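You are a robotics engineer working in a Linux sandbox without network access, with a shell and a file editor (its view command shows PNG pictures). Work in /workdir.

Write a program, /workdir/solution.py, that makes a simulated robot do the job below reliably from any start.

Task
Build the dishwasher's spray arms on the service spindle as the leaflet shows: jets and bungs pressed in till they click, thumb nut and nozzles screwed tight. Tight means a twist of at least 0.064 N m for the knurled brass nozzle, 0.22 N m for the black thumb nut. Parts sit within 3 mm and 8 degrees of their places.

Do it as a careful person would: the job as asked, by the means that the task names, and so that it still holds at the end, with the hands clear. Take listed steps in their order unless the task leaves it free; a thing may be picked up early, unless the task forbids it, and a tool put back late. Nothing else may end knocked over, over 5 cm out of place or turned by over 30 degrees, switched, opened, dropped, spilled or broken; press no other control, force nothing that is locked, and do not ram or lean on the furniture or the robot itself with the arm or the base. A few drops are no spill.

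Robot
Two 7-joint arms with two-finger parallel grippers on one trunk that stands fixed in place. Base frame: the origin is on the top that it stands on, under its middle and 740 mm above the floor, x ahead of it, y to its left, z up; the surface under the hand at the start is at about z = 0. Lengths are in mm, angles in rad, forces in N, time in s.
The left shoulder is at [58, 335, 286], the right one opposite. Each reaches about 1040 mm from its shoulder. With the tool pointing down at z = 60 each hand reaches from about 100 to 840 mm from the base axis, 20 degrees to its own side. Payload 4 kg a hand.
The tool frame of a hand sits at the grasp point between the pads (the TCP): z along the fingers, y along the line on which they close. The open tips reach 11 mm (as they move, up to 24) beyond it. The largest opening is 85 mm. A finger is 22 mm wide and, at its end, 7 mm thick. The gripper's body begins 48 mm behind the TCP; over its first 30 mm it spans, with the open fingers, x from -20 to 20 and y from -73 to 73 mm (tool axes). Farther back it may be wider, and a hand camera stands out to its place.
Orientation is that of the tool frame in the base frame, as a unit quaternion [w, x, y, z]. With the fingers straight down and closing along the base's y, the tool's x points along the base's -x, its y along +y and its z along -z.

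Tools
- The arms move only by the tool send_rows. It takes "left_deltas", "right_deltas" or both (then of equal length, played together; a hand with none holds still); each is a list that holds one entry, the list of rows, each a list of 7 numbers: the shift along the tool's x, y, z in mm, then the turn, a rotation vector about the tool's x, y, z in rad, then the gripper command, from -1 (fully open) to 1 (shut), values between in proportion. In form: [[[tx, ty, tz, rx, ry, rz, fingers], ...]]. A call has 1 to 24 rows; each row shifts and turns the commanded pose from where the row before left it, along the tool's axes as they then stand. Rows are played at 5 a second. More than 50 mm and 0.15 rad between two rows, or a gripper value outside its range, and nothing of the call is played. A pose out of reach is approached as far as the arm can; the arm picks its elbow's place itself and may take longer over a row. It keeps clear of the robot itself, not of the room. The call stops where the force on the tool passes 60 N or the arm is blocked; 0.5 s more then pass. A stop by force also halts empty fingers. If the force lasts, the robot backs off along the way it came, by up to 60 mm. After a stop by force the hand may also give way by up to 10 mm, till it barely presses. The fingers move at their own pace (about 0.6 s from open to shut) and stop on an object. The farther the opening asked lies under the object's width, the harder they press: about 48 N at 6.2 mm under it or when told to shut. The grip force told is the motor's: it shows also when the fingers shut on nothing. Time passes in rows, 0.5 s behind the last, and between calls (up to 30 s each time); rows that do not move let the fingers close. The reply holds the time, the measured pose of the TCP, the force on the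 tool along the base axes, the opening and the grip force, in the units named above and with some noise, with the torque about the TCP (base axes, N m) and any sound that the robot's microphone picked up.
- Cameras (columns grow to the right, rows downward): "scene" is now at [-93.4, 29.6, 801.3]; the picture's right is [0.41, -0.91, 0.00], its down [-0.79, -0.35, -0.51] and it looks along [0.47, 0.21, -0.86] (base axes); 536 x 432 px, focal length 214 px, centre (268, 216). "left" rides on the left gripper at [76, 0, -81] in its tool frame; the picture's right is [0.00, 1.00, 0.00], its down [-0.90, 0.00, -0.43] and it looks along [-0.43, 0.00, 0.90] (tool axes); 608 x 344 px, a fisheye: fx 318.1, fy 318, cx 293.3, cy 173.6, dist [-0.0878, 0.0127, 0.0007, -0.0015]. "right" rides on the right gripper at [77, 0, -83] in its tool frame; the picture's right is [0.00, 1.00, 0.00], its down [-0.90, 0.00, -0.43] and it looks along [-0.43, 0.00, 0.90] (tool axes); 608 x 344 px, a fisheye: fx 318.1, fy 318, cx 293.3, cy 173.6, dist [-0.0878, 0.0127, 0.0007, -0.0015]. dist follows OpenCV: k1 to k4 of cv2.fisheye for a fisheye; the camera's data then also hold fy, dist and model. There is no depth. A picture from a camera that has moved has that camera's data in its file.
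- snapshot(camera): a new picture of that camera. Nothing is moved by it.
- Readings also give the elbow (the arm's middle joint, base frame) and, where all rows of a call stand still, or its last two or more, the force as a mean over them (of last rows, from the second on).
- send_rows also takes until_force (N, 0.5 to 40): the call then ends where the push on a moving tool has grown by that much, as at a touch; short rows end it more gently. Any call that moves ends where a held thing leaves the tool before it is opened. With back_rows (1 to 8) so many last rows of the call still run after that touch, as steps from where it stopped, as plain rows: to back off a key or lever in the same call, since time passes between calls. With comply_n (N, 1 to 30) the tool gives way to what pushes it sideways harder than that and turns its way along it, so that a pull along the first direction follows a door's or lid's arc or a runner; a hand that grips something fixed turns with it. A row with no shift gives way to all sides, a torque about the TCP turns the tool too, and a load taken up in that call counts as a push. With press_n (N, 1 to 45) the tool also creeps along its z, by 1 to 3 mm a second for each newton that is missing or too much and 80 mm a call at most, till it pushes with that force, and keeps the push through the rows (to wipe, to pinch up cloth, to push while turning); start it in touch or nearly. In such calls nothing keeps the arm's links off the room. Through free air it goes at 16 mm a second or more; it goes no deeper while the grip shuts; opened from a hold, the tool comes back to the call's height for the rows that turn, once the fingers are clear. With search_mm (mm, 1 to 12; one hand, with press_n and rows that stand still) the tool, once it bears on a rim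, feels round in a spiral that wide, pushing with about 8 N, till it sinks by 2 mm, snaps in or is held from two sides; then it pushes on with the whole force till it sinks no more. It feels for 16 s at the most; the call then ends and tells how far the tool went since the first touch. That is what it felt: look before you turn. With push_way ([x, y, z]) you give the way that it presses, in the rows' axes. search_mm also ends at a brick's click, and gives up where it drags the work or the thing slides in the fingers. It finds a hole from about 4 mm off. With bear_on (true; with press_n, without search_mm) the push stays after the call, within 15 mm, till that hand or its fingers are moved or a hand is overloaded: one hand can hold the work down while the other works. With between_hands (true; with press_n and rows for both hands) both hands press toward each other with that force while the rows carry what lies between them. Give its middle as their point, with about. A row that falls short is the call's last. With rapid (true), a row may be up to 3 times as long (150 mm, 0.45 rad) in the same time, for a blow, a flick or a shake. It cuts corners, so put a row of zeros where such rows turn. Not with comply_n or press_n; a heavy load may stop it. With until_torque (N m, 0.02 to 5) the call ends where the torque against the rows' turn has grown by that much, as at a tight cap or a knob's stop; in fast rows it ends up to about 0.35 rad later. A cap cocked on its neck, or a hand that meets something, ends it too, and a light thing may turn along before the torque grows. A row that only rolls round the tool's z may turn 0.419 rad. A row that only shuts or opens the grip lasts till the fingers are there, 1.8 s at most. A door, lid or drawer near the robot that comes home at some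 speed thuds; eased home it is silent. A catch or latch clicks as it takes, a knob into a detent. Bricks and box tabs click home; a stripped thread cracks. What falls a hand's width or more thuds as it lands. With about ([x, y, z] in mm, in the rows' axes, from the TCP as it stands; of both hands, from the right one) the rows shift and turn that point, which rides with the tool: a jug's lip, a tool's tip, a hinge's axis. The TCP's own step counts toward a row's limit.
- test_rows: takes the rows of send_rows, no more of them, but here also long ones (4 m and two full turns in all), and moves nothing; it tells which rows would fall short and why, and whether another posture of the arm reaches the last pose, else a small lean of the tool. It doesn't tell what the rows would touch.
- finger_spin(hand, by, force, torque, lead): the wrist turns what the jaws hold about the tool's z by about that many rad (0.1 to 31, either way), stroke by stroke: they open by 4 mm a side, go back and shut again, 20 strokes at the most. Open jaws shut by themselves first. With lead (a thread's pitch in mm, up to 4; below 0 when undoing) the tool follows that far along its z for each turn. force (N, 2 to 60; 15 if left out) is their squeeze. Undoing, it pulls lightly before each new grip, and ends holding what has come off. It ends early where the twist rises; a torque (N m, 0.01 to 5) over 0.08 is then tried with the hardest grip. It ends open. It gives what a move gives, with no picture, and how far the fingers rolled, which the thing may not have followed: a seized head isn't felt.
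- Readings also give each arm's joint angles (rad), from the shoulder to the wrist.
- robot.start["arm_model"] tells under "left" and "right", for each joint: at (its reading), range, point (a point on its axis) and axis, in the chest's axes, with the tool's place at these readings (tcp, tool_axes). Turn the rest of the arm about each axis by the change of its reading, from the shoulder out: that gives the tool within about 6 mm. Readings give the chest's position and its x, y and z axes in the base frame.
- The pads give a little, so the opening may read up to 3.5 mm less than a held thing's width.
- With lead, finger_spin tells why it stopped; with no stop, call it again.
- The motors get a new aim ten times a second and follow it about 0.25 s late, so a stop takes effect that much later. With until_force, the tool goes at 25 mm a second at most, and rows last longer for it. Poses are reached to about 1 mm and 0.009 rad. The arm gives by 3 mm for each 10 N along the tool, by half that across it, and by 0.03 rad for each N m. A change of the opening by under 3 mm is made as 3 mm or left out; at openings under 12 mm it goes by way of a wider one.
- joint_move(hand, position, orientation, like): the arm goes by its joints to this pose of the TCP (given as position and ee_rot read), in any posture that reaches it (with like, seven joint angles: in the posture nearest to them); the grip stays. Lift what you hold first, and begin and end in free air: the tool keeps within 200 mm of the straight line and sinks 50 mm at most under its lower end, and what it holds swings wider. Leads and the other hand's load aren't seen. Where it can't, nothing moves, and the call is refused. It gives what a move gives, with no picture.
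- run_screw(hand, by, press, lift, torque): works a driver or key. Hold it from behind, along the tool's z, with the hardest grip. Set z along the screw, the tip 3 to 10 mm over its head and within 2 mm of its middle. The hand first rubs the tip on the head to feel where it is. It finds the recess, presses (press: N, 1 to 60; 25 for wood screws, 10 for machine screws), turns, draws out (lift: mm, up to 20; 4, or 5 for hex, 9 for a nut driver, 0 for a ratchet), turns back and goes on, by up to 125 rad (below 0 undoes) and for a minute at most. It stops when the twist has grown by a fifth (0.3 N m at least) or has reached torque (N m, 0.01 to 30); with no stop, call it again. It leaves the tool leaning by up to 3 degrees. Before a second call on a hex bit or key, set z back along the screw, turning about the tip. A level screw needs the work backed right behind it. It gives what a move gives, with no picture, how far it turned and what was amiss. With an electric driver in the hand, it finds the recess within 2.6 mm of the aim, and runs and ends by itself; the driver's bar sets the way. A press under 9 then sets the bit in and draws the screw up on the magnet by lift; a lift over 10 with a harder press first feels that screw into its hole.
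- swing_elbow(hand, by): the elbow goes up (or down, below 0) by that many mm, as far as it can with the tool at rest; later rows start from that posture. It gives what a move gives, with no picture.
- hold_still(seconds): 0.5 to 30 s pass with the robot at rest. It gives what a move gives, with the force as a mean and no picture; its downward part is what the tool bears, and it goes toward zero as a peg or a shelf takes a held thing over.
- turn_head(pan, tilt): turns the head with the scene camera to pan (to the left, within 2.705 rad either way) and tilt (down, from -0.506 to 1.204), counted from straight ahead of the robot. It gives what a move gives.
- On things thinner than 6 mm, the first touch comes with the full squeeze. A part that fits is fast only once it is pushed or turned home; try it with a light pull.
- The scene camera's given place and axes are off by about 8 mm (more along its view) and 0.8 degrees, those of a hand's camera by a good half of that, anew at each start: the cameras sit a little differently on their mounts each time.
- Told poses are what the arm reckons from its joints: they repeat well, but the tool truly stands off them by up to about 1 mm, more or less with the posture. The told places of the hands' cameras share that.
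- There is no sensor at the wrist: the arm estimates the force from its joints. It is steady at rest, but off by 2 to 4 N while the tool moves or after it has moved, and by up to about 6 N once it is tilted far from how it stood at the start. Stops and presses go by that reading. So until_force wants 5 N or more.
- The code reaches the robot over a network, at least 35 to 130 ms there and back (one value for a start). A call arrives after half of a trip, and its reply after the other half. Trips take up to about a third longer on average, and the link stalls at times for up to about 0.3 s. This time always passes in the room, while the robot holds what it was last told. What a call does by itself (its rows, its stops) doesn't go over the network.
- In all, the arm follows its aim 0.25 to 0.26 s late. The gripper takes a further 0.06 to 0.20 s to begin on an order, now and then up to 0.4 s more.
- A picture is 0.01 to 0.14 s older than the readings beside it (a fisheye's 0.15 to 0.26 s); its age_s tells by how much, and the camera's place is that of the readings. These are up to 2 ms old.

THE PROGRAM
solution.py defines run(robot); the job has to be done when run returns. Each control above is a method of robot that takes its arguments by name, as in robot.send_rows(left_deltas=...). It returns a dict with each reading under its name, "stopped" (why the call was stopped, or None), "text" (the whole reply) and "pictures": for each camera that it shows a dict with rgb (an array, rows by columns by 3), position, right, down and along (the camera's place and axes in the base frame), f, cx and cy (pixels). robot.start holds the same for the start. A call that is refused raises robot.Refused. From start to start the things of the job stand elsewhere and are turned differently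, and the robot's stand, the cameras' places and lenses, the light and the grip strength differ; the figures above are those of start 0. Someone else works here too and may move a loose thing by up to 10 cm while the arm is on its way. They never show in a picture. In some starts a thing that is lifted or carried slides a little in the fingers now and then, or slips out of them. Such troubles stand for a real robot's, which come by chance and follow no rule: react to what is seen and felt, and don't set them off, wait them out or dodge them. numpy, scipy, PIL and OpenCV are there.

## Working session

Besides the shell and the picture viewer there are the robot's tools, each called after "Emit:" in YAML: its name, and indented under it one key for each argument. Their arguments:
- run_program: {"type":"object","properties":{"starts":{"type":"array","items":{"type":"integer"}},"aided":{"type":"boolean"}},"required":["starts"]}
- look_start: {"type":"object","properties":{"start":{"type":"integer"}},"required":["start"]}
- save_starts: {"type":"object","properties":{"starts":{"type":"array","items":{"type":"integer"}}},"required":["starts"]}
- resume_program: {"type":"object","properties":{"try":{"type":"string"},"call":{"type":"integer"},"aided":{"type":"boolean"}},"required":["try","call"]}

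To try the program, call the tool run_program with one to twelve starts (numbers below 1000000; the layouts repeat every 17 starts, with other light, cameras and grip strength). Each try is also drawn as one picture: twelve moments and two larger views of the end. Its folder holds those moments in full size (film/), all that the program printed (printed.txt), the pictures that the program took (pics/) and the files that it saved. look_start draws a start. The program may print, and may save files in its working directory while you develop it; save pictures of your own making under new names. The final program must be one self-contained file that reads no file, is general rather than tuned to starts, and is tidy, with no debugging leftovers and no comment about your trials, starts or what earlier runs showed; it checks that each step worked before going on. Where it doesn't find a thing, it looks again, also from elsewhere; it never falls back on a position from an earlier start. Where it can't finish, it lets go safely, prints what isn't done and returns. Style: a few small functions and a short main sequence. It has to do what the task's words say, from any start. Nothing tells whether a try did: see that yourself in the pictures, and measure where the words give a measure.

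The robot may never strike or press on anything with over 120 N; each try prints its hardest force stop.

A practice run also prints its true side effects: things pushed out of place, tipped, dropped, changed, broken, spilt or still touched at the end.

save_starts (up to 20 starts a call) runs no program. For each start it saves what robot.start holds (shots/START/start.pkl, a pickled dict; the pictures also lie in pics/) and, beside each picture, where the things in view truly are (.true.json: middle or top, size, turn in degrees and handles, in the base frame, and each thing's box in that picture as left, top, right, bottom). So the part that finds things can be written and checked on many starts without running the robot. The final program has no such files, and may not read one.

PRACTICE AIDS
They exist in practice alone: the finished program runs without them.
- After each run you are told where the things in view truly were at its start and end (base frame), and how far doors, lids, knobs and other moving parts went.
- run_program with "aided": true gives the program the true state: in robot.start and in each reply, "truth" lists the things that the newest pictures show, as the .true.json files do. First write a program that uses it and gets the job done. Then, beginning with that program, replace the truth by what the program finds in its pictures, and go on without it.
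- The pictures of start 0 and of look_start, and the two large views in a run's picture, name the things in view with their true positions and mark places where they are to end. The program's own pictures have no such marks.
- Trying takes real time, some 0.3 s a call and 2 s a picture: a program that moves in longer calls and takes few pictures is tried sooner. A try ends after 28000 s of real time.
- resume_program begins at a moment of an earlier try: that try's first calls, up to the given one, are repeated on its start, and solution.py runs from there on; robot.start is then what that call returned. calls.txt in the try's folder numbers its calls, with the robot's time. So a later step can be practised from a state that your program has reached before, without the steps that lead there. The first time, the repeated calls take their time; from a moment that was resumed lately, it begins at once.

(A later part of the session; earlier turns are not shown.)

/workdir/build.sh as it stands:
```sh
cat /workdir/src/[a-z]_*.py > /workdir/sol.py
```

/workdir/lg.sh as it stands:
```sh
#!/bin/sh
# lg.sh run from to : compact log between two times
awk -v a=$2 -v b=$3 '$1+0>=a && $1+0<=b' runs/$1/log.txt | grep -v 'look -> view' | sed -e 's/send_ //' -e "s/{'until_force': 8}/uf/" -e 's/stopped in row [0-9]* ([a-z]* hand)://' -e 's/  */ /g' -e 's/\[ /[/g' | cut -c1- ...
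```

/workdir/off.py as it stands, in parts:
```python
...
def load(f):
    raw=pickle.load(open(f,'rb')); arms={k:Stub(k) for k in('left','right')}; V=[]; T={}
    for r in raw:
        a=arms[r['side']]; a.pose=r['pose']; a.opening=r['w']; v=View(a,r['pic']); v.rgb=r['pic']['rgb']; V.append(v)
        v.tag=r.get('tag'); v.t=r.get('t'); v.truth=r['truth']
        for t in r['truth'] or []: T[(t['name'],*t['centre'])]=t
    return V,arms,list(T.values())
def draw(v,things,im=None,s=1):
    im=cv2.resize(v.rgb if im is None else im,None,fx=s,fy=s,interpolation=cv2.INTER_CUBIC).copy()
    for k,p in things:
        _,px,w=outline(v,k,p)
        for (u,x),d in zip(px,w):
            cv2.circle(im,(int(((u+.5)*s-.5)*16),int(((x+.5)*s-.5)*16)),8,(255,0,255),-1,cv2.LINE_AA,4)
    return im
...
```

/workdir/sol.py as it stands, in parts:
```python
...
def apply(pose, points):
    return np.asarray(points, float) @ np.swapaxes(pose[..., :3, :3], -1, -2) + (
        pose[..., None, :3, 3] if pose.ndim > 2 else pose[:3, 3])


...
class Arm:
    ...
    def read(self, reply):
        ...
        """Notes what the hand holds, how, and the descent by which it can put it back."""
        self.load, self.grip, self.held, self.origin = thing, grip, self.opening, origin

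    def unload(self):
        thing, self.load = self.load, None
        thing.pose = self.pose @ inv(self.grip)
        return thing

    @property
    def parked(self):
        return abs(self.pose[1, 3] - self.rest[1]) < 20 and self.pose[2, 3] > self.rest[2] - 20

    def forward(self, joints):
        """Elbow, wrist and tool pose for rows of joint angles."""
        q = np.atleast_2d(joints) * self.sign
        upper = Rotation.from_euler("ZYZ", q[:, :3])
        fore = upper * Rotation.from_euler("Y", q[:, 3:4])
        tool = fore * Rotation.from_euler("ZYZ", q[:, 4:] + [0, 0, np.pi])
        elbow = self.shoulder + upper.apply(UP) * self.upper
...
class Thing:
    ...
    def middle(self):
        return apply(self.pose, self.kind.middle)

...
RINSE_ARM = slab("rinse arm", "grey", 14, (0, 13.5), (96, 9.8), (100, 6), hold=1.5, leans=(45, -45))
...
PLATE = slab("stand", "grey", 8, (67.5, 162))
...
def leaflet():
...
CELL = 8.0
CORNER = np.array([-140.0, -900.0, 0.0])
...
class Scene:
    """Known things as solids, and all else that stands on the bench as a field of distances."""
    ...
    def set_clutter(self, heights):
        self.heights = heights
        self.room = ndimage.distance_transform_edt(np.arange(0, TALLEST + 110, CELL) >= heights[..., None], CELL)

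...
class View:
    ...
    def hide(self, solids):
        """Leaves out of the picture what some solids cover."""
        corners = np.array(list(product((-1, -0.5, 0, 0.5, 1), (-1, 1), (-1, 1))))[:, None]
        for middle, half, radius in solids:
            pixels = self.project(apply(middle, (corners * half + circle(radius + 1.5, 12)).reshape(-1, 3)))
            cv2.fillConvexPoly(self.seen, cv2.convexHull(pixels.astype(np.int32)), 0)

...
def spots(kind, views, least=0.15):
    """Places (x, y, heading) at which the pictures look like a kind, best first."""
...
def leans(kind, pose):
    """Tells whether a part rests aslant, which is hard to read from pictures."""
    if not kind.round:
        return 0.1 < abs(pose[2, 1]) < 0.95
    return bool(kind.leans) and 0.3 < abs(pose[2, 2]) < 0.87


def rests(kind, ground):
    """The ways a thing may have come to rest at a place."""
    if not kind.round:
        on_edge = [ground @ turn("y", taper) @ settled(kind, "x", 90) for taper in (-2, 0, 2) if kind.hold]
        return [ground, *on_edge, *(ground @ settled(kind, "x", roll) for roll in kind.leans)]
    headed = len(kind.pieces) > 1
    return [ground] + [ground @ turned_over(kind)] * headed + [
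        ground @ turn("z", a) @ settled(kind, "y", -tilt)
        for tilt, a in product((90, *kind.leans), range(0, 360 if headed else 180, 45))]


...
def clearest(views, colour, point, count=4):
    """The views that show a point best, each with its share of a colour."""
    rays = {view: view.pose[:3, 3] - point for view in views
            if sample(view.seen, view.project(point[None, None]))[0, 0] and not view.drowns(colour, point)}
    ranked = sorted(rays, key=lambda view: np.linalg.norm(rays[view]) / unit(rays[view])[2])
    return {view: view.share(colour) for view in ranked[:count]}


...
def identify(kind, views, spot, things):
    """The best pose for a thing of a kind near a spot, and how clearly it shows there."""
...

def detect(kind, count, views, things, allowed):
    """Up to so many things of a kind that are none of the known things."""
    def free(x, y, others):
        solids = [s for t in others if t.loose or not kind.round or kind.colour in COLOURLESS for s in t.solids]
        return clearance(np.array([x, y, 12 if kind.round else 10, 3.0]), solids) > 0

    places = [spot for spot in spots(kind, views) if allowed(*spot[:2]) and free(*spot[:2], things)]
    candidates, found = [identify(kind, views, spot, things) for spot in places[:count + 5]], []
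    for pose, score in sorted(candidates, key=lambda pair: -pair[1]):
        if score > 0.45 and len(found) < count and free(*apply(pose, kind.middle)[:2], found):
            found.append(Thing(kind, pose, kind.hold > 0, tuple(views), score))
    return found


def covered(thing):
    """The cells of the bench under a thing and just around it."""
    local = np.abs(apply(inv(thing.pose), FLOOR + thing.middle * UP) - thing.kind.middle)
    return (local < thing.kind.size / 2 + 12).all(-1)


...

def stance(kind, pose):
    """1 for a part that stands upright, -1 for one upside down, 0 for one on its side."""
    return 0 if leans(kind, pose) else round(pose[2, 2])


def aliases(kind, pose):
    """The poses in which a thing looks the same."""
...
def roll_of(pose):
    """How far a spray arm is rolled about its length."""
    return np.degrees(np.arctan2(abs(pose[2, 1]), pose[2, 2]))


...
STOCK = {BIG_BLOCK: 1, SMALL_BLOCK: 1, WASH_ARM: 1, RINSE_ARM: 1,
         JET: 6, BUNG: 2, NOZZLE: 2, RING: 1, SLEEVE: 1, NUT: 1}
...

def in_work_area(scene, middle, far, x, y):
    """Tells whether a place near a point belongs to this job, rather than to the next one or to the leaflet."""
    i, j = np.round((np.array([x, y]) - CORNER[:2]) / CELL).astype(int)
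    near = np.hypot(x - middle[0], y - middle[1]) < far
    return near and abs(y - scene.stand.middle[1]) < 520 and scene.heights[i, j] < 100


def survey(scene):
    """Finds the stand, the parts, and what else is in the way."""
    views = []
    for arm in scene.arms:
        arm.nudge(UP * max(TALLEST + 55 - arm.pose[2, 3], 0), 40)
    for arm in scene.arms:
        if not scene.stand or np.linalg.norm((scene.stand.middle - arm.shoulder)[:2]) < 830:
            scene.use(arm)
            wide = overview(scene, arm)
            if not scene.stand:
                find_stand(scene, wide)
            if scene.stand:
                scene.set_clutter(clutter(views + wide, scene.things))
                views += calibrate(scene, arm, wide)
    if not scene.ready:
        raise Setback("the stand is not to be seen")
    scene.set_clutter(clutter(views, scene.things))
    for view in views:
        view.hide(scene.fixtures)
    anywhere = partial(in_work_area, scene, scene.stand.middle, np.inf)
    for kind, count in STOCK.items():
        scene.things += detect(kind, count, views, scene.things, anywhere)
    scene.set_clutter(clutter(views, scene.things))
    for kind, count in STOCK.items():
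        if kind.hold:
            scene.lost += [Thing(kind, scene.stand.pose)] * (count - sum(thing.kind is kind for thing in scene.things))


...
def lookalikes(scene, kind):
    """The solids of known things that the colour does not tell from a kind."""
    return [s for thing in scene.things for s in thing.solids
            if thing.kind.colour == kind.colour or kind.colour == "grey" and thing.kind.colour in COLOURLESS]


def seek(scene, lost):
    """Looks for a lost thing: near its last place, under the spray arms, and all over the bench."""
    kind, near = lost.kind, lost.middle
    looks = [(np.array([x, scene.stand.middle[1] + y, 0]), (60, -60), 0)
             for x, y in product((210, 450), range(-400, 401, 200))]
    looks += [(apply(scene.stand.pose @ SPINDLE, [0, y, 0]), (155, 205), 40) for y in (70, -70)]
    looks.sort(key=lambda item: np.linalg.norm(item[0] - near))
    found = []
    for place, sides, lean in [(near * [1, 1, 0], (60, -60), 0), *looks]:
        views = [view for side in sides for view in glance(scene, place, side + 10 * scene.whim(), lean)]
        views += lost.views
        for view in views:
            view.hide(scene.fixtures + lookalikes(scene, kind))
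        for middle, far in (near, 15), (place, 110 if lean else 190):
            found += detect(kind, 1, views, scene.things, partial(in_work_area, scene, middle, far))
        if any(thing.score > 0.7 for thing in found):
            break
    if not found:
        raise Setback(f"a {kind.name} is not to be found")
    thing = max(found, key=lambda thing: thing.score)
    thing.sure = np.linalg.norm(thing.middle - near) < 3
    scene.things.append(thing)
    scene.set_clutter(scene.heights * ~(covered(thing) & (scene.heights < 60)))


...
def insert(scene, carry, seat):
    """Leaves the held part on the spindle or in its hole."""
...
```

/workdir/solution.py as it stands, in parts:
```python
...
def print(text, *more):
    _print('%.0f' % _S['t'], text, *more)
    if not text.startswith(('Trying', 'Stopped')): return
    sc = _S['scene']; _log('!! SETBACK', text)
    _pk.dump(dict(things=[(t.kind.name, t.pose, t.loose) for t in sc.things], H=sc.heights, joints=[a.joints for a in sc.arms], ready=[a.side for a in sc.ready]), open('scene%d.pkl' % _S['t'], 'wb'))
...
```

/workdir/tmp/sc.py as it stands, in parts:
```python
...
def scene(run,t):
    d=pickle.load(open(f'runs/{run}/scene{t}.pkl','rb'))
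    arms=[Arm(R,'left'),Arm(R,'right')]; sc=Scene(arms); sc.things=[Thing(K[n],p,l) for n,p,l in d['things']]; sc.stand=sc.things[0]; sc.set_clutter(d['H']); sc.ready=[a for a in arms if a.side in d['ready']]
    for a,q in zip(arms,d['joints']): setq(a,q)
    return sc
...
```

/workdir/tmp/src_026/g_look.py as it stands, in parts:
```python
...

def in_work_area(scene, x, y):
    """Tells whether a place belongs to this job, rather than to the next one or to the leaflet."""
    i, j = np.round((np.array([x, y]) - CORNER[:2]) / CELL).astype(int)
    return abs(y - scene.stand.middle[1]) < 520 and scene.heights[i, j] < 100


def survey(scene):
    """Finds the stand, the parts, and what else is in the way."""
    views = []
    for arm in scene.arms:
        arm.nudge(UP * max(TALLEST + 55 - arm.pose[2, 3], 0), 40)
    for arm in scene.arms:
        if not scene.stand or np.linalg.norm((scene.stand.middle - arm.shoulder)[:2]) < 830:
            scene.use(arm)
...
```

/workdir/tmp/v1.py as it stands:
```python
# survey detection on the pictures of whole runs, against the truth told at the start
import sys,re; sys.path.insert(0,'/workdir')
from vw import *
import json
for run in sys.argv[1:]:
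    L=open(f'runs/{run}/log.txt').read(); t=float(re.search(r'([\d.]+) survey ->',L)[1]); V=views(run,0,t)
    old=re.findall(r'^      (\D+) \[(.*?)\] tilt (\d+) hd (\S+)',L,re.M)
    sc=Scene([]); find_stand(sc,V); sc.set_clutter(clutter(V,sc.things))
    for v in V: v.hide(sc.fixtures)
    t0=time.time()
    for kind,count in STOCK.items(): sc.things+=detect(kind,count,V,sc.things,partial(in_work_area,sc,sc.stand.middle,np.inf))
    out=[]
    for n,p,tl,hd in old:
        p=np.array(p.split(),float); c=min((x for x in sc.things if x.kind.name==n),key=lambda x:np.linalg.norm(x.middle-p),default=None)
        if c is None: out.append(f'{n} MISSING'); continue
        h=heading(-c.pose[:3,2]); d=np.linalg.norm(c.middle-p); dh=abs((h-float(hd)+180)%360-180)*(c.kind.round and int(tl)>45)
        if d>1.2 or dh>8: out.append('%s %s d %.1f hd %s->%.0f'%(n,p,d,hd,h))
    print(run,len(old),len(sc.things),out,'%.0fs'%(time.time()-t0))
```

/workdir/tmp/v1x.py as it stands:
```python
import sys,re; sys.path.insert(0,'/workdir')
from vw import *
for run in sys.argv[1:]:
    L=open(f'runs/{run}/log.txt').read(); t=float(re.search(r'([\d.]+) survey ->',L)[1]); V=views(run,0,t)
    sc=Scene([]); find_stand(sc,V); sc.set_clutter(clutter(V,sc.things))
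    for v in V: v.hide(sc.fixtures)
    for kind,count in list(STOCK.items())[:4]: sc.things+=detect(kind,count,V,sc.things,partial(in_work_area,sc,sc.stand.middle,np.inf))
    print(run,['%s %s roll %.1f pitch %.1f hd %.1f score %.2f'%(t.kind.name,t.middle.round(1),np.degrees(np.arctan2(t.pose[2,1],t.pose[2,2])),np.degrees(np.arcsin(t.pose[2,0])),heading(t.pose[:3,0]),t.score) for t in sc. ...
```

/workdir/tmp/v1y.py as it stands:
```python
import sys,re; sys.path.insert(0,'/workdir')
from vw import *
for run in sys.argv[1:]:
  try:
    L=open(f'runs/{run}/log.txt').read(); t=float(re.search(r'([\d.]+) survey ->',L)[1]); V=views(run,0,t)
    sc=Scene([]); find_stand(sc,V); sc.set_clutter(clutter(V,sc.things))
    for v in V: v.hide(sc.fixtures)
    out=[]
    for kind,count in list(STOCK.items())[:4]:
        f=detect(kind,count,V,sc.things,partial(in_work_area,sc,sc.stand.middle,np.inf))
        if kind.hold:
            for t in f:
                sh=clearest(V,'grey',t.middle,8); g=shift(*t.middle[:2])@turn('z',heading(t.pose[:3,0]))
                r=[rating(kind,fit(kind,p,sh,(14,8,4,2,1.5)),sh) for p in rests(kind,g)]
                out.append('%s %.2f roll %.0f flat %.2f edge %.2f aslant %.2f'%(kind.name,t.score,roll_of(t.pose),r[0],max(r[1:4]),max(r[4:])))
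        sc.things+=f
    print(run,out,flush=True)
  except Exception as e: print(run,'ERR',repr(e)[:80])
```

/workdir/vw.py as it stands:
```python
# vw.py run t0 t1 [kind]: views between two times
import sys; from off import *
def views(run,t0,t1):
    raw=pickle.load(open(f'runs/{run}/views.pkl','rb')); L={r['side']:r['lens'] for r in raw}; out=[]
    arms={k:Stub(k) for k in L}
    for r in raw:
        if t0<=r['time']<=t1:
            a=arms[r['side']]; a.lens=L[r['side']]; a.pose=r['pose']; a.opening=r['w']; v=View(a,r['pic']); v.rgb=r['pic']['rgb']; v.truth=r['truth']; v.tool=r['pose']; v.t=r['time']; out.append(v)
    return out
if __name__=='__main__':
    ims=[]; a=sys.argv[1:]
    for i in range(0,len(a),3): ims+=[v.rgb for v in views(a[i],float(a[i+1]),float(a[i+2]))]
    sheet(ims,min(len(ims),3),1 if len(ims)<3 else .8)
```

View /workdir/runs/047_start145/film.png

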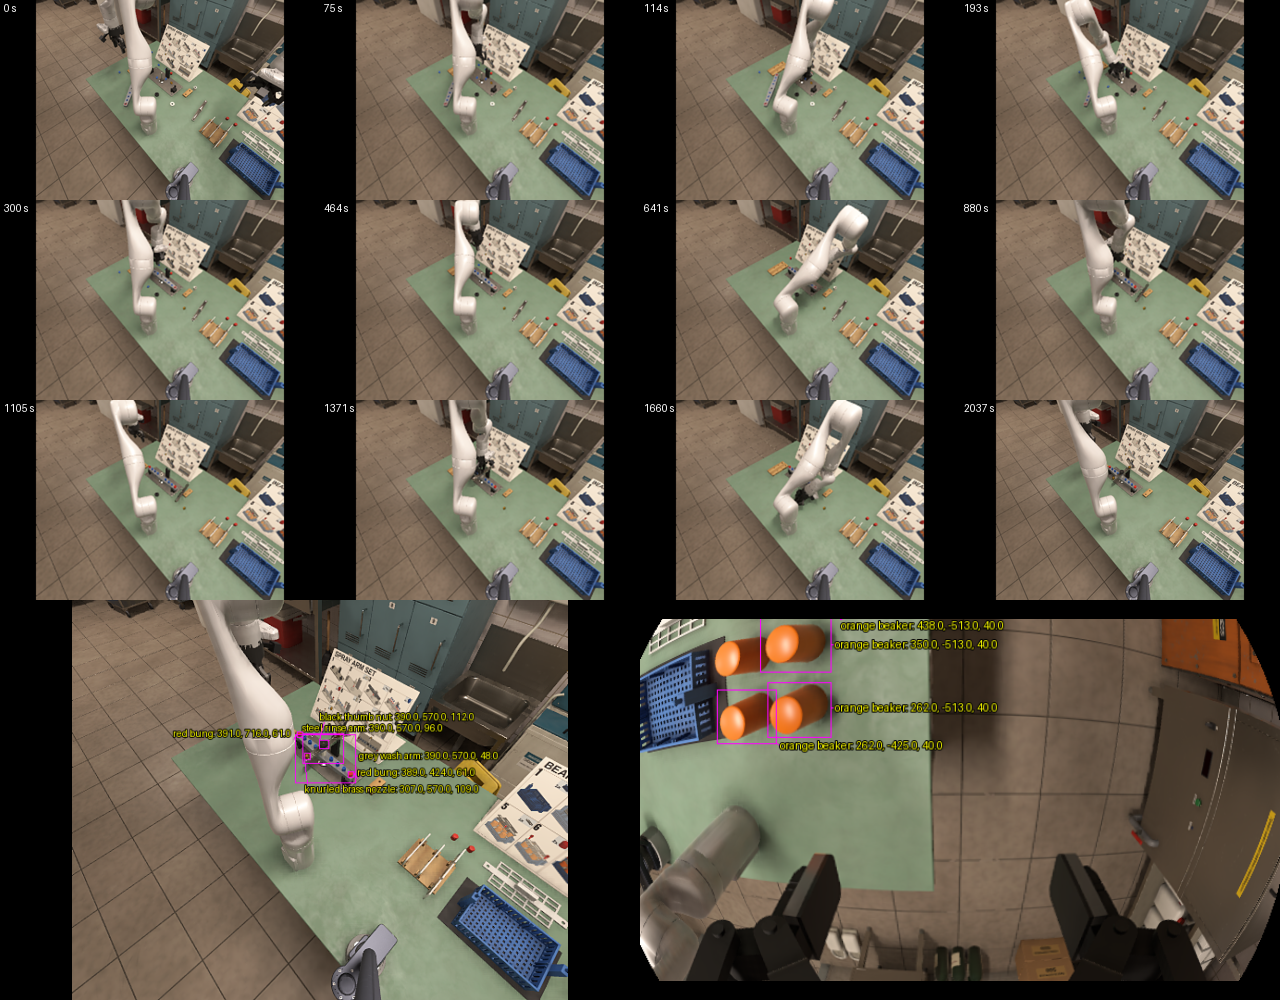

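```bash
cd /workdir && cp tmp/solution_046.py solution.py && python3 - <<'E'
p='src/e_find.py'; s=open(p).read()
old="free(*apply(pose, kind.middle)[:2], found):"
assert s.count(old)==1
open(p,'w').write(s.replace(old,"free(*apply(pose, kind.middle)[:2], things + found):"))
E
sh build.sh; awk 'length>120' sol.py; cat off.py | head -30
cat > tmp/r6.py <<'E'
import sys; sys.path.insert(0,'/workdir')
from vw import *
run='047_start145'; d=pickle.load(open(f'runs/{run}/scene873.pkl','rb')); kinds={k.name:k for k in [PLATE,*STOCK]}
sc=Scene([]); sc.things=[Thing(kinds[n],p,l) for n,p,l in d['things'] if n!='rinse arm']; sc.stand=sc.things[0]; sc.set_clutter(d['H'])
V=views(run,0,1125); print([round(v.t) for v in V])
for i in range(0,len(V)-1):
    W=V[i:i+2]
    for v in W: v.hide(sc.fixtures+lookalikes(sc,RINSE_ARM))
    f=detect(RINSE_ARM,1,W,sc.things,partial(in_work_area,sc,sc.stand.middle,np.inf))
    print([round(v.t) for v in W],[(t.middle.round(0).tolist(),round(roll_of(t.pose)),round(t.score,2)) for t in f],flush=True)
E
timeout 550 python3 tmp/r6.py
```

```text
# offline helpers
import os; os.system('sh /workdir/build.sh')
from sol import *
import pickle,glob,time
from mv import sheet
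np.set_printoptions(precision=2,suppress=True,linewidth=170)
class Stub:
    def __init__(s,side): s.side=side; s.lens=np.eye(4)
def load(f):
    raw=pickle.load(open(f,'rb')); arms={k:Stub(k) for k in('left','right')}; V=[]; T={}
    for r in raw:
        a=arms[r['side']]; a.pose=r['pose']; a.opening=r['w']; v=View(a,r['pic']); v.rgb=r['pic']['rgb']; V.append(v)
        v.tag=r.get('tag'); v.t=r.get('t'); v.truth=r['truth']
        for t in r['truth'] or []: T[(t['name'],*t['centre'])]=t
    return V,arms,list(T.values())
def draw(v,things,im=None,s=1):
    im=cv2.resize(v.rgb if im is None else im,None,fx=s,fy=s,interpolation=cv2.INTER_CUBIC).copy()
    for k,p in things:
        _,px,w=outline(v,k,p)
        for (u,x),d in zip(px,w):
            cv2.circle(im,(int(((u+.5)*s-.5)*16),int(((x+.5)*s-.5)*16)),8,(255,0,255),-1,cv2.LINE_AA,4)
    return im
def crop(v,things,pt,r=40,s=4,im=None):
    big=draw(v,things,im,s); u,w=((v.project(np.array([pt],float))[0]+.5)*s).astype(int); big=cv2.copyMakeBorder(big,*[r*s*3]*4,0)
    u=np.clip(u,-r*s,big.shape[1]-7*r*s); w=np.clip(w,-r*s,big.shape[0]-7*r*s)
    return big[w+2*r*s:w+4*r*s,u+2*r*s:u+4*r*s]
def cmp(th,T):
    c=[t for t in T if th.kind.name in t['name']]
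    m=th.middle; tilt=angle(th.pose[:3,2],UP); hd=heading(-th.pose[:3,2]) if th.kind.round else heading(th.pose[:3,0])
    s='%-14s %s tilt %3.0f hd %4.0f'%(th.kind.name,m.round(1),tilt,hd)
[836, 843, 850, 856, 864, 873, 881, 889, 896, 904, 914, 920, 926, 933, 946, 959, 963, 971, 980, 989, 994, 1002, 1009, 1016, 1021, 1029, 1036, 1046, 1053, 1061, 1069, 1078, 1085, 1098, 1106, 1116, 1125]
[836, 843] [([298.0, 103.0, 14.0], 45, np.float64(0.54))]
[843, 850] [([423.0, 374.0, 14.0], 45, np.float64(0.53))]
[850, 856] [([562.0, 502.0, 14.0], 45, np.float64(0.52))]
[856, 864] [([423.0, 367.0, 13.0], 90, np.float64(0.67))]
[864, 873] [([419.0, 377.0, 7.0], 0, np.float64(0.72))]
[873, 881] [([419.0, 377.0, 7.0], 0, np.float64(0.72))]
[881, 889] [([551.0, 628.0, 14.0], 45, np.float64(0.53))]
[889, 896] [([558.0, 707.0, 19.0], 51, np.float64(0.57))]
[896, 904] [([420.0, 377.0, 7.0], 0, np.float64(0.7))]
[904, 914] [([420.0, 377.0, 7.0], 0, np.float64(0.7))]
[914, 920] [([547.0, 518.0, 14.0], 45, np.float64(0.53))]
[920, 926] [([423.0, 377.0, 14.0], 45, np.float64(0.56))]
[926, 933] [([551.0, 699.0, 13.0], 90, np.float64(0.57))]
[933, 946] [([423.0, 378.0, 7.0], 0, np.float64(0.64))]
[946, 959] [([423.0, 378.0, 7.0], 0, np.float64(0.63))]
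[959, 963] [([551.0, 516.0, 14.0], 45, np.float64(0.55))]
[963, 971] [([551.0, 516.0, 14.0], 45, np.float64(0.55))]
[971, 980] [([607.0, 896.0, 14.0], 45, np.float64(0.53))]
[980, 989] [([607.0, 896.0, 14.0], 45, np.float64(0.53))]
[989, 994] [([540.0, 725.0, 14.0], 45, np.float64(0.54))]
[994, 1002] [([140.0, 1015.0, 13.0], 90, np.float64(0.59))]
[1002, 1009] [([562.0, 601.0, 14.0], 45, np.float64(0.52))]
[1009, 1016] [([562.0, 505.0, 14.0], 45, np.float64(0.52))]
[1016, 1021] [([420.0, 376.0, 14.0], 45, np.float64(0.6))]
[1021, 1029] [([601.0, 1044.0, 14.0], 45, np.float64(0.55))]
[1029, 1036] [([563.0, 506.0, 14.0], 45, np.float64(0.51))]
[1036, 1046] [([563.0, 510.0, 14.0], 45, np.float64(0.5))]
[1046, 1053] [([444.0, 1044.0, 14.0], 45, np.float64(0.53))]
[1053, 1061] [([168.0, 1037.0, 14.0], 45, np.float64(0.53))]
[1061, 1069] [([423.0, 367.0, 13.0], 90, np.float64(0.75))]
[1069, 1078] [([421.0, 378.0, 7.0], 180, np.float64(0.85))]
[1078, 1085] [([425.0, 367.0, 14.0], 90, np.float64(0.88))]
[1085, 1098] [([358.0, 1050.0, 14.0], 45, np.float64(0.52))]
[1098, 1106] [([358.0, 1050.0, 14.0], 45, np.float64(0.52))]
[1106, 1116] [([145.0, 1048.0, 14.0], 45, np.float64(0.52))]
[1116, 1125] [([21.0, 283.0, 14.0], 45, np.float64(0.52))]
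```

```bash
cd /workdir && ./lg.sh 047_start145 1124 1160 | cut -c1-200; echo ...; ./lg.sh 047_start145 1273 1305 | cut -c1-260; echo ...; ./lg.sh 047_start145 1343 1365 | cut -c1-260
```

```text
 1124.0 #122 joint l [228.9 902.2 188.6] F [-0.7 -0.8 -0.1] w 85.1 g0 
 1124.7 #123 l [228.8 902.1 188.7] F [-1.1 -0.7 0.2] w 85.1 g0 
 1124.7 seek -> rinse arm [421.1 377.1 14.5] tilt 45 hd 13.4 score 0.52 TRUE err [-1.9 2.1 -0.5] tilt 47 yaw 13 (16.6s)
 1124.7 fit_part ('rinse arm', 0, 0)
 1124.7 plan_building -> None (0.0s)
 1124.7 plan_moving -> rinse arm [421.1 377.1 14.5] tilt 45 hd 13.4 by left tilt 0/0 grip 2.8 cost 3.7/5.9 spare 14/14 to [565. 270.4 26.6] (2.1s)
 1124.7 take [503.8 396.7 26.5]
 1134.8 #125 joint l [503.9 396.9 178.5] F [1.2 -0.5 0.1] w 85.1 g0 
 1136.5 #126 l [503. 396.5 71.6] F [-0.6 -1.6 0.8] w 43.1 g0 
 1137.5 #127 l [504.7 396.8 45.9] F [-1.4 0.3 1.7] w 43.1 g0 
 1139.2 #128 l uf [503.7 396.1 27.3] F [1. -0.5 -0.7] w 43.1 g0 
 1140.3 #129 l [503.5 396.2 27.1] F [0.5 -0.7 -0.6] w 26.3 g0 
 1141.5 #130 l [503.5 396.3 27.1] F [0.3 -0.8 -0.3] w 24.9 g19 
 1142.5 #131 l [503.5 396.2 27.1] F [0.4 -0.8 -0.5] w 24.9 g50 
 1143.6 #132 l [503.5 397. 39.5] F [-1.4 -0.9 -2. ] w 19.3 g14 
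 1143.6 !! SETBACK Trying again, as the rinse arm slipped.
 1144.8 #133 l [503. 396.6 51.4] F [-1.3 -1.3 -1.9] w 14.0 g43 
 1144.8 !! SETBACK Trying again, as the rinse arm slipped.
 1146.0 #134 l [502.7 396.5 62.9] F [-0.4 0.3 -3.2] w 14.0 g44 
 1147.5 #135 l [502.4 396.5 179.8] F [0.5 0.9 -2.6] w 14.0 g44 
 1147.5 put_down [503.8 396.7 26.5]
 1149.0 #136 joint l [510.5 399.5 79.9] F [0.2 -1.8 -2. ] w 14.0 g44 
 1149.8 #137 joint l [510.5 400.3 79.6] F [0.2 -0.2 -1.8] w 14.0 g44 
 1150.6 #138 joint l [507.4 398.6 80.5] F [-0.1 -1. -2.3] w 14.0 g44 
 1151.4 #139 joint l [504.2 397.2 78.1] F [-0.2 0.4 -1.7] w 14.0 g44 
 1152.6 #140 l [503.7 395.9 44.4] F [-0.4 0.5 -1.6] w 14.0 g44 
 1154.2 #141 l uf [504.2 396.8 34.8] F [-1.1 -1. 2. ] w 14.0 g44 FORCE
 1155.3 #142 l uf [504.2 397. 34.8] F [-1. -0.5 1.4] w 14.0 g45 FORCE
 1156.5 #143 l [504.1 396.9 34.8] F [-0.4 -1.1 -0.5] w 43.7 g0 
 1157.4 #144 l [503.8 396.6 47.1] F [0.7 -1.8 -1.6] w 43.7 g0 
 1159.3 #145 l [503.3 397.2 177. ] F [-0.5 0.7 -0.7] w 43.7 g0 
 1159.3 seek ('rinse arm', array([421.1, 377.1, 14.5]))
...
 1273.1 #204 l [268.6 502.1 106.9] F [0.9 -0.9 -0.7] w 33.9 g19 
 1273.1 insert ('thumb nut', 0, 0, array([392.3, 568.5, 141.4]))
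 1274.9 #205 joint l [288.9 518. 130.5] F [-1. -1. -0.5] w 33.9 g19 
 1276.6 #206 joint l [315.3 535.4 159.9] F [-0.7 -1.2 -0.8] w 33.9 g19 
 1278.5 #207 joint l [349.5 553.6 159.3] F [-0.9 -0.8 -0.4] w 33.9 g19 
 1280.2 #208 joint l [392.3 568.4 171.3] F [-1.5 -0.7 -0.9] w 33.9 g18 
 1281.0 #209 l [392.9 568.5 157.3] F [0. 0.6 0.2] w 33.9 g18 
 1282.0 #210 l [392.6 568.6 157.2] F [0.2 0.4 1.4] w 33.9 g49 
 1283.7 #211 l uf [392.7 568.3 148.8] F [-0.2 -0.1 0.2] w 33.9 g49 FORCE
 1284.8 #212 l uf [392.8 568.3 148.8] F [-0.1 0.6 -0.2] w 33.9 g50 FORCE
 1301.9 #213 l {'press_n': 12, 'search_mm': 7} [394.3 575. 148.9] F [-6.1 1.6 7.9] w 33.9 g50 the left tool went since the first touch: [1.5, 6.3, 0.0]
 1303.1 #214 l uf [395.2 574. 148.8] F [-1.2 -0.1 0.3] w 33.9 g49 FORCE
 1303.1 !! SETBACK Trying again, as the thumb nut does not go down.
 1304.0 #215 l [395.4 574. 161.1] F [-0.6 -0.7 0.5] w 33.9 g49 
 1304.8 #216 l [394.8 573.4 176.7] F [-0.7 0.9 -3.2] w 33.9 g49 
 1304.8 put_down [268.4 500.1 29.3]
...
 1343.0 #240 l [268.9 499.4 97.6] F [0. -1.3 -1.4] w 33.9 g20 
 1343.0 insert ('thumb nut', 0, 0, array([391.5, 567.5, 141.4]))
 1345.0 #241 joint l [286. 514.8 130.5] F [0. 0.2 -1.3] w 33.9 g20 
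 1346.9 #242 joint l [310.9 532.5 160.3] F [0.5 0.3 -1.2] w 33.9 g20 
 1348.8 #243 joint l [345.8 551.9 159.7] F [-0.5 -1.6 -1.8] w 33.9 g19 
 1350.7 #244 joint l [391.9 567. 171.1] F [-2. -0.5 -0.9] w 33.9 g19 
 1351.5 #245 l [391.1 568. 157.6] F [-2.6 0.5 0. ] w 33.9 g19 
 1352.4 #246 l [391.1 568. 157.8] F [-2.9 0.6 -0.1] w 33.9 g49 
 1354.1 #247 l uf [391.1 567.5 148. ] F [-0.9 1. 1.2] w 33.9 g50 FORCE
 1355.2 #248 l uf [391.1 567.6 148. ] F [-0.3 0.6 1.2] w 33.9 g49 FORCE
 1360.4 #249 l {'press_n': 12, 'search_mm': 7} [393.1 566.1 141.1] F [0.1 0.8 0.5] w 33.9 g49 the left tool went since the first touch: [2.0, -1.3, -6.8] | it sank and bears again, or is held from two sides; the commanded pose is 
 1361.1 #250 l uf [393.1 566.1 141.1] F [-1.1 0.1 4.2] w 33.9 g50 
 1362.7 #251 l [393.1 566.1 141.1] F [-0.4 0. -0.7] w 48.7 g0 
 1363.7 #252 l [393.3 566.2 151.8] F [-2. 0.7 -0.6] w 48.7 g0 
 1364.5 #253 l [392.7 566.1 173.3] F [0.5 -1.5 -1.4] w 48.7 g0 
 1364.5 screw_tight ('thumb nut', 0, 0)
```

```bash
cd /workdir && python3 - <<'E'
import glob
def sub(old,new,n=1):
    hits=[p for p in sorted(glob.glob('src/*.py')) if old in open(p).read()]
    assert len(hits)==1 and open(hits[0]).read().count(old)==n,(old,hits)
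    s=open(hits[0]).read(); open(hits[0],'w').write(s.replace(old,new))
sub('''def in_work_area(scene, middle, far, x, y):
    """Tells whether a place near a point belongs to this job, rather than to the next one or to the leaflet."""
    i, j = np.round((np.array([x, y]) - CORNER[:2]) / CELL).astype(int)
    near = np.hypot(x - middle[0], y - middle[1]) < far
    return near and abs(y - scene.stand.middle[1]) < 520 and scene.heights[i, j] < 100


''','')
sub('''def detect(kind, count, views, things, allowed):
    """Up to so many things of a kind that are none of the known things."""
''','''def in_work_area(scene, x, y):
    """Tells whether a place belongs to this job, rather than to the next one or to the leaflet."""
    return abs(y - scene.stand.middle[1]) < 520 and scene.clutter_at(np.array([[x, y, 0]]))[0] < 100


def credible(scene, kind, pose):
    """Any straight edge looks like a spray arm that is not flat, so that counts only where the bench was free."""
    return kind.round or stance(kind, pose) or np.mean(scene.clutter_at(apply(pose, kind.balls[:, :3])) > 0) < 0.3


def detect(scene, kind, count, views, middle, far):
    """Up to so many things of a kind, at most so far from a point, that are none of the known things."""
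''')
sub('''    places = [spot for spot in spots(kind, views) if allowed(*spot[:2]) and free(*spot[:2], things)]
    candidates, found = [identify(kind, views, spot, things) for spot in places[:count + 5]], []
    for pose, score in sorted(candidates, key=lambda pair: -pair[1]):
        if score > 0.45 and len(found) < count and free(*apply(pose, kind.middle)[:2], things + found):
            found.append(Thing(kind, pose, kind.hold > 0, tuple(views), score))
    return found
''','''    places = [(x, y, a) for x, y, a in spots(kind, views)
              if np.hypot(x - middle[0], y - middle[1]) < far and in_work_area(scene, x, y) and free(x, y, scene.things)]
    candidates, found = [identify(kind, views, spot, scene.things) for spot in places[:count + 5]], []
    for pose, score in sorted(candidates, key=lambda pair: -pair[1]):
        if score > 0.45 and credible(scene, kind, pose) and free(*apply(pose, kind.middle)[:2], scene.things + found):
            found.append(Thing(kind, pose, kind.hold > 0, tuple(views), score))
    return found[:count]
''')
sub('''    places = [(x, y, a) for x, y, a in spots(kind, views)
              if np.hypot(x - middle[0], y - middle[1]) < far and in_work_area(scene, x, y) and free(x, y, scene.things)]
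''','''    places = [(x, y, a) for x, y, a in spots(kind, views) if np.hypot(x - middle[0], y - middle[1]) < far
              and in_work_area(scene, x, y) and free(x, y, scene.things)]
''')
sub('''    anywhere = partial(in_work_area, scene, scene.stand.middle, np.inf)
    for kind, count in STOCK.items():
        scene.things += detect(kind, count, views, scene.things, anywhere)
''','''    for kind, count in STOCK.items():
        scene.things += detect(scene, kind, count, views, scene.stand.middle, np.inf)
''')
sub("detect(kind, 1, views, scene.things, partial(in_work_area, scene, middle, far))","detect(scene, kind, 1, views, middle, far)")
sub('''    @property
    def clicks(self):
        return sum(''','''    def clutter_at(self, points):
        return ndimage.map_coordinates(self.heights, (points - CORNER).T[:2] / CELL, order=0, mode="nearest")

    @property
    def clicks(self):
        return sum(''')
st='''def stance(kind, pose):
    """1 for a part that stands upright, -1 for one upside down, 0 for one on its side."""
    return 0 if leans(kind, pose) else round(pose[2, 2])


'''
sub(st,'')
sub('def rests(kind, ground):',st+'def rests(kind, ground):')
E
sh build.sh; awk 'length>120' sol.py
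sed -i 's/detect(kind,count,V,sc.things,partial(in_work_area,sc,sc.stand.middle,np.inf))/detect(sc,kind,count,V,sc.stand.middle,np.inf)/' tmp/v1.py tmp/v1x.py tmp/v1y.py tmp/rp.py
sed -i 's/detect(RINSE_ARM,1,W,sc.things,partial(in_work_area,sc,sc.stand.middle,np.inf))/detect(sc,RINSE_ARM,1,W,sc.stand.middle,np.inf)/' tmp/r6.py
(timeout 560 python3 tmp/r6.py > tmp/r6.txt 2>&1 & timeout 560 python3 tmp/v1.py $(ls runs | grep -E '^(045_|039_)') > tmp/v1a.txt 2>&1; wait); cat tmp/r6.txt tmp/v1a.txt
```

```text
[836, 843, 850, 856, 864, 873, 881, 889, 896, 904, 914, 920, 926, 933, 946, 959, 963, 971, 980, 989, 994, 1002, 1009, 1016, 1021, 1029, 1036, 1046, 1053, 1061, 1069, 1078, 1085, 1098, 1106, 1116, 1125]
[836, 843] [([423.0, 374.0, 14.0], 45, np.float64(0.52))]
[843, 850] [([423.0, 374.0, 14.0], 45, np.float64(0.53))]
[850, 856] [([421.0, 378.0, 15.0], 45, np.float64(0.51))]
[856, 864] [([423.0, 367.0, 13.0], 90, np.float64(0.67))]
[864, 873] [([419.0, 377.0, 7.0], 0, np.float64(0.72))]
[873, 881] [([419.0, 377.0, 7.0], 0, np.float64(0.72))]
[881, 889] [([397.0, 371.0, 14.0], 45, np.float64(0.51))]
[889, 896] []
[896, 904] [([420.0, 377.0, 7.0], 0, np.float64(0.7))]
[904, 914] [([420.0, 377.0, 7.0], 0, np.float64(0.7))]
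[914, 920] []
[920, 926] [([423.0, 377.0, 14.0], 45, np.float64(0.56))]
[926, 933] [([423.0, 377.0, 14.0], 45, np.float64(0.57))]
[933, 946] [([423.0, 378.0, 7.0], 0, np.float64(0.64))]
[946, 959] [([423.0, 378.0, 7.0], 0, np.float64(0.63))]
[959, 963] [([536.0, 714.0, 14.0], 45, np.float64(0.54))]
[963, 971] []
[971, 980] [([607.0, 896.0, 14.0], 45, np.float64(0.53))]
[980, 989] [([607.0, 896.0, 14.0], 45, np.float64(0.53))]
[989, 994] [([539.0, 663.0, 14.0], 45, np.float64(0.53))]
[994, 1002] [([140.0, 1015.0, 13.0], 90, np.float64(0.59))]
[1002, 1009] [([421.0, 377.0, 14.0], 45, np.float64(0.52))]
[1009, 1016] [([420.0, 375.0, 14.0], 45, np.float64(0.51))]
[1016, 1021] [([420.0, 376.0, 14.0], 45, np.float64(0.6))]
[1021, 1029] []
[1029, 1036] []
[1036, 1046] []
[1046, 1053] []
[1053, 1061] []
[1061, 1069] [([423.0, 367.0, 13.0], 90, np.float64(0.75))]
[1069, 1078] [([421.0, 378.0, 7.0], 180, np.float64(0.85))]
[1078, 1085] [([425.0, 367.0, 14.0], 90, np.float64(0.88))]
[1085, 1098] []
[1098, 1106] []
[1106, 1116] []
[1116, 1125] []
039_start112 18 18 [] 18s
039_start113 18 18 [] 18s
039_start114 18 18 [] 19s
039_start115 18 18 [] 19s
039_start116 18 18 [] 18s
039_start117 18 18 [] 17s
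039_start118 18 18 [] 17s
039_start119 18 18 [] 17s
039_start120 18 18 [] 19s
039_start121 18 18 [] 19s
039_start122 18 18 [] 19s
039_start123 18 18 ['wash arm [148.1 137.7   8. ] d 3.1 hd 6.4->-144'] 18s
045_start136 18 18 [] 17s
045_start137 18 18 [] 18s
045_start138 18 18 [] 17s
045_start139 18 18 ['jet [233.7 303.9  10.7] d 2.9 hd 125.7->122'] 17s
045_start140 18 18 [] 18s
045_start141 18 18 ['jet [172.9 271.8   8. ] d 2.8 hd -30.5->150'] 18s
045_start142 18 18 [] 15s
045_start143 18 18 [] 18s
```

```bash
cd /workdir && cat > tmp/r7.py <<'E'
import sys; sys.path.insert(0,'/workdir')
from vw import *
run='047_start145'; d=pickle.load(open(f'runs/{run}/scene873.pkl','rb')); kinds={k.name:k for k in [PLATE,*STOCK]}
sc=Scene([]); sc.things=[Thing(kinds[n],p,l) for n,p,l in d['things'] if n!='rinse arm']; sc.stand=sc.things[0]; sc.set_clutter(d['H'])
V=views(run,0,1125); ims=[]
for i in (1,15,17,19,20,12):
    W=V[i:i+2]
    for v in W: v.hide(sc.fixtures+lookalikes(sc,RINSE_ARM))
    for t in detect(sc,RINSE_ARM,1,W,sc.stand.middle,np.inf):
        print(t.middle.round(0),round(t.score,2),'line %.2f'%np.mean(sc.clutter_at(apply(t.pose,t.kind.balls[:,:3]))>0),'cover %.2f'%np.mean(sc.heights[covered(t)]>0),'max',sc.heights[covered(t)].max())
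        v=next(iter(clearest(W,'grey',t.middle)),W[0]); ims.append(draw(v,[(t.kind,t.pose)]))
from PIL import Image
Image.fromarray(np.vstack([np.hstack(ims[i:i+2]) for i in (0,2,4)])).save('tmp/false.png')
E
timeout 500 python3 tmp/r7.py
```

```text
[423. 374.  14.] 0.53 line 0.00 cover 0.00 max 0.0
[536. 714.  14.] 0.54 line 0.00 cover 0.33 max 56.0
[607. 896.  14.] 0.53 line 0.30 cover 0.38 max 272.0
[539. 663.  14.] 0.53 line 0.00 cover 0.43 max 64.0
[ 140. 1015.   13.] 0.59 line 0.00 cover 0.20 max 272.0
[423. 377.  14.] 0.57 line 0.00 cover 0.00 max 0.0
```

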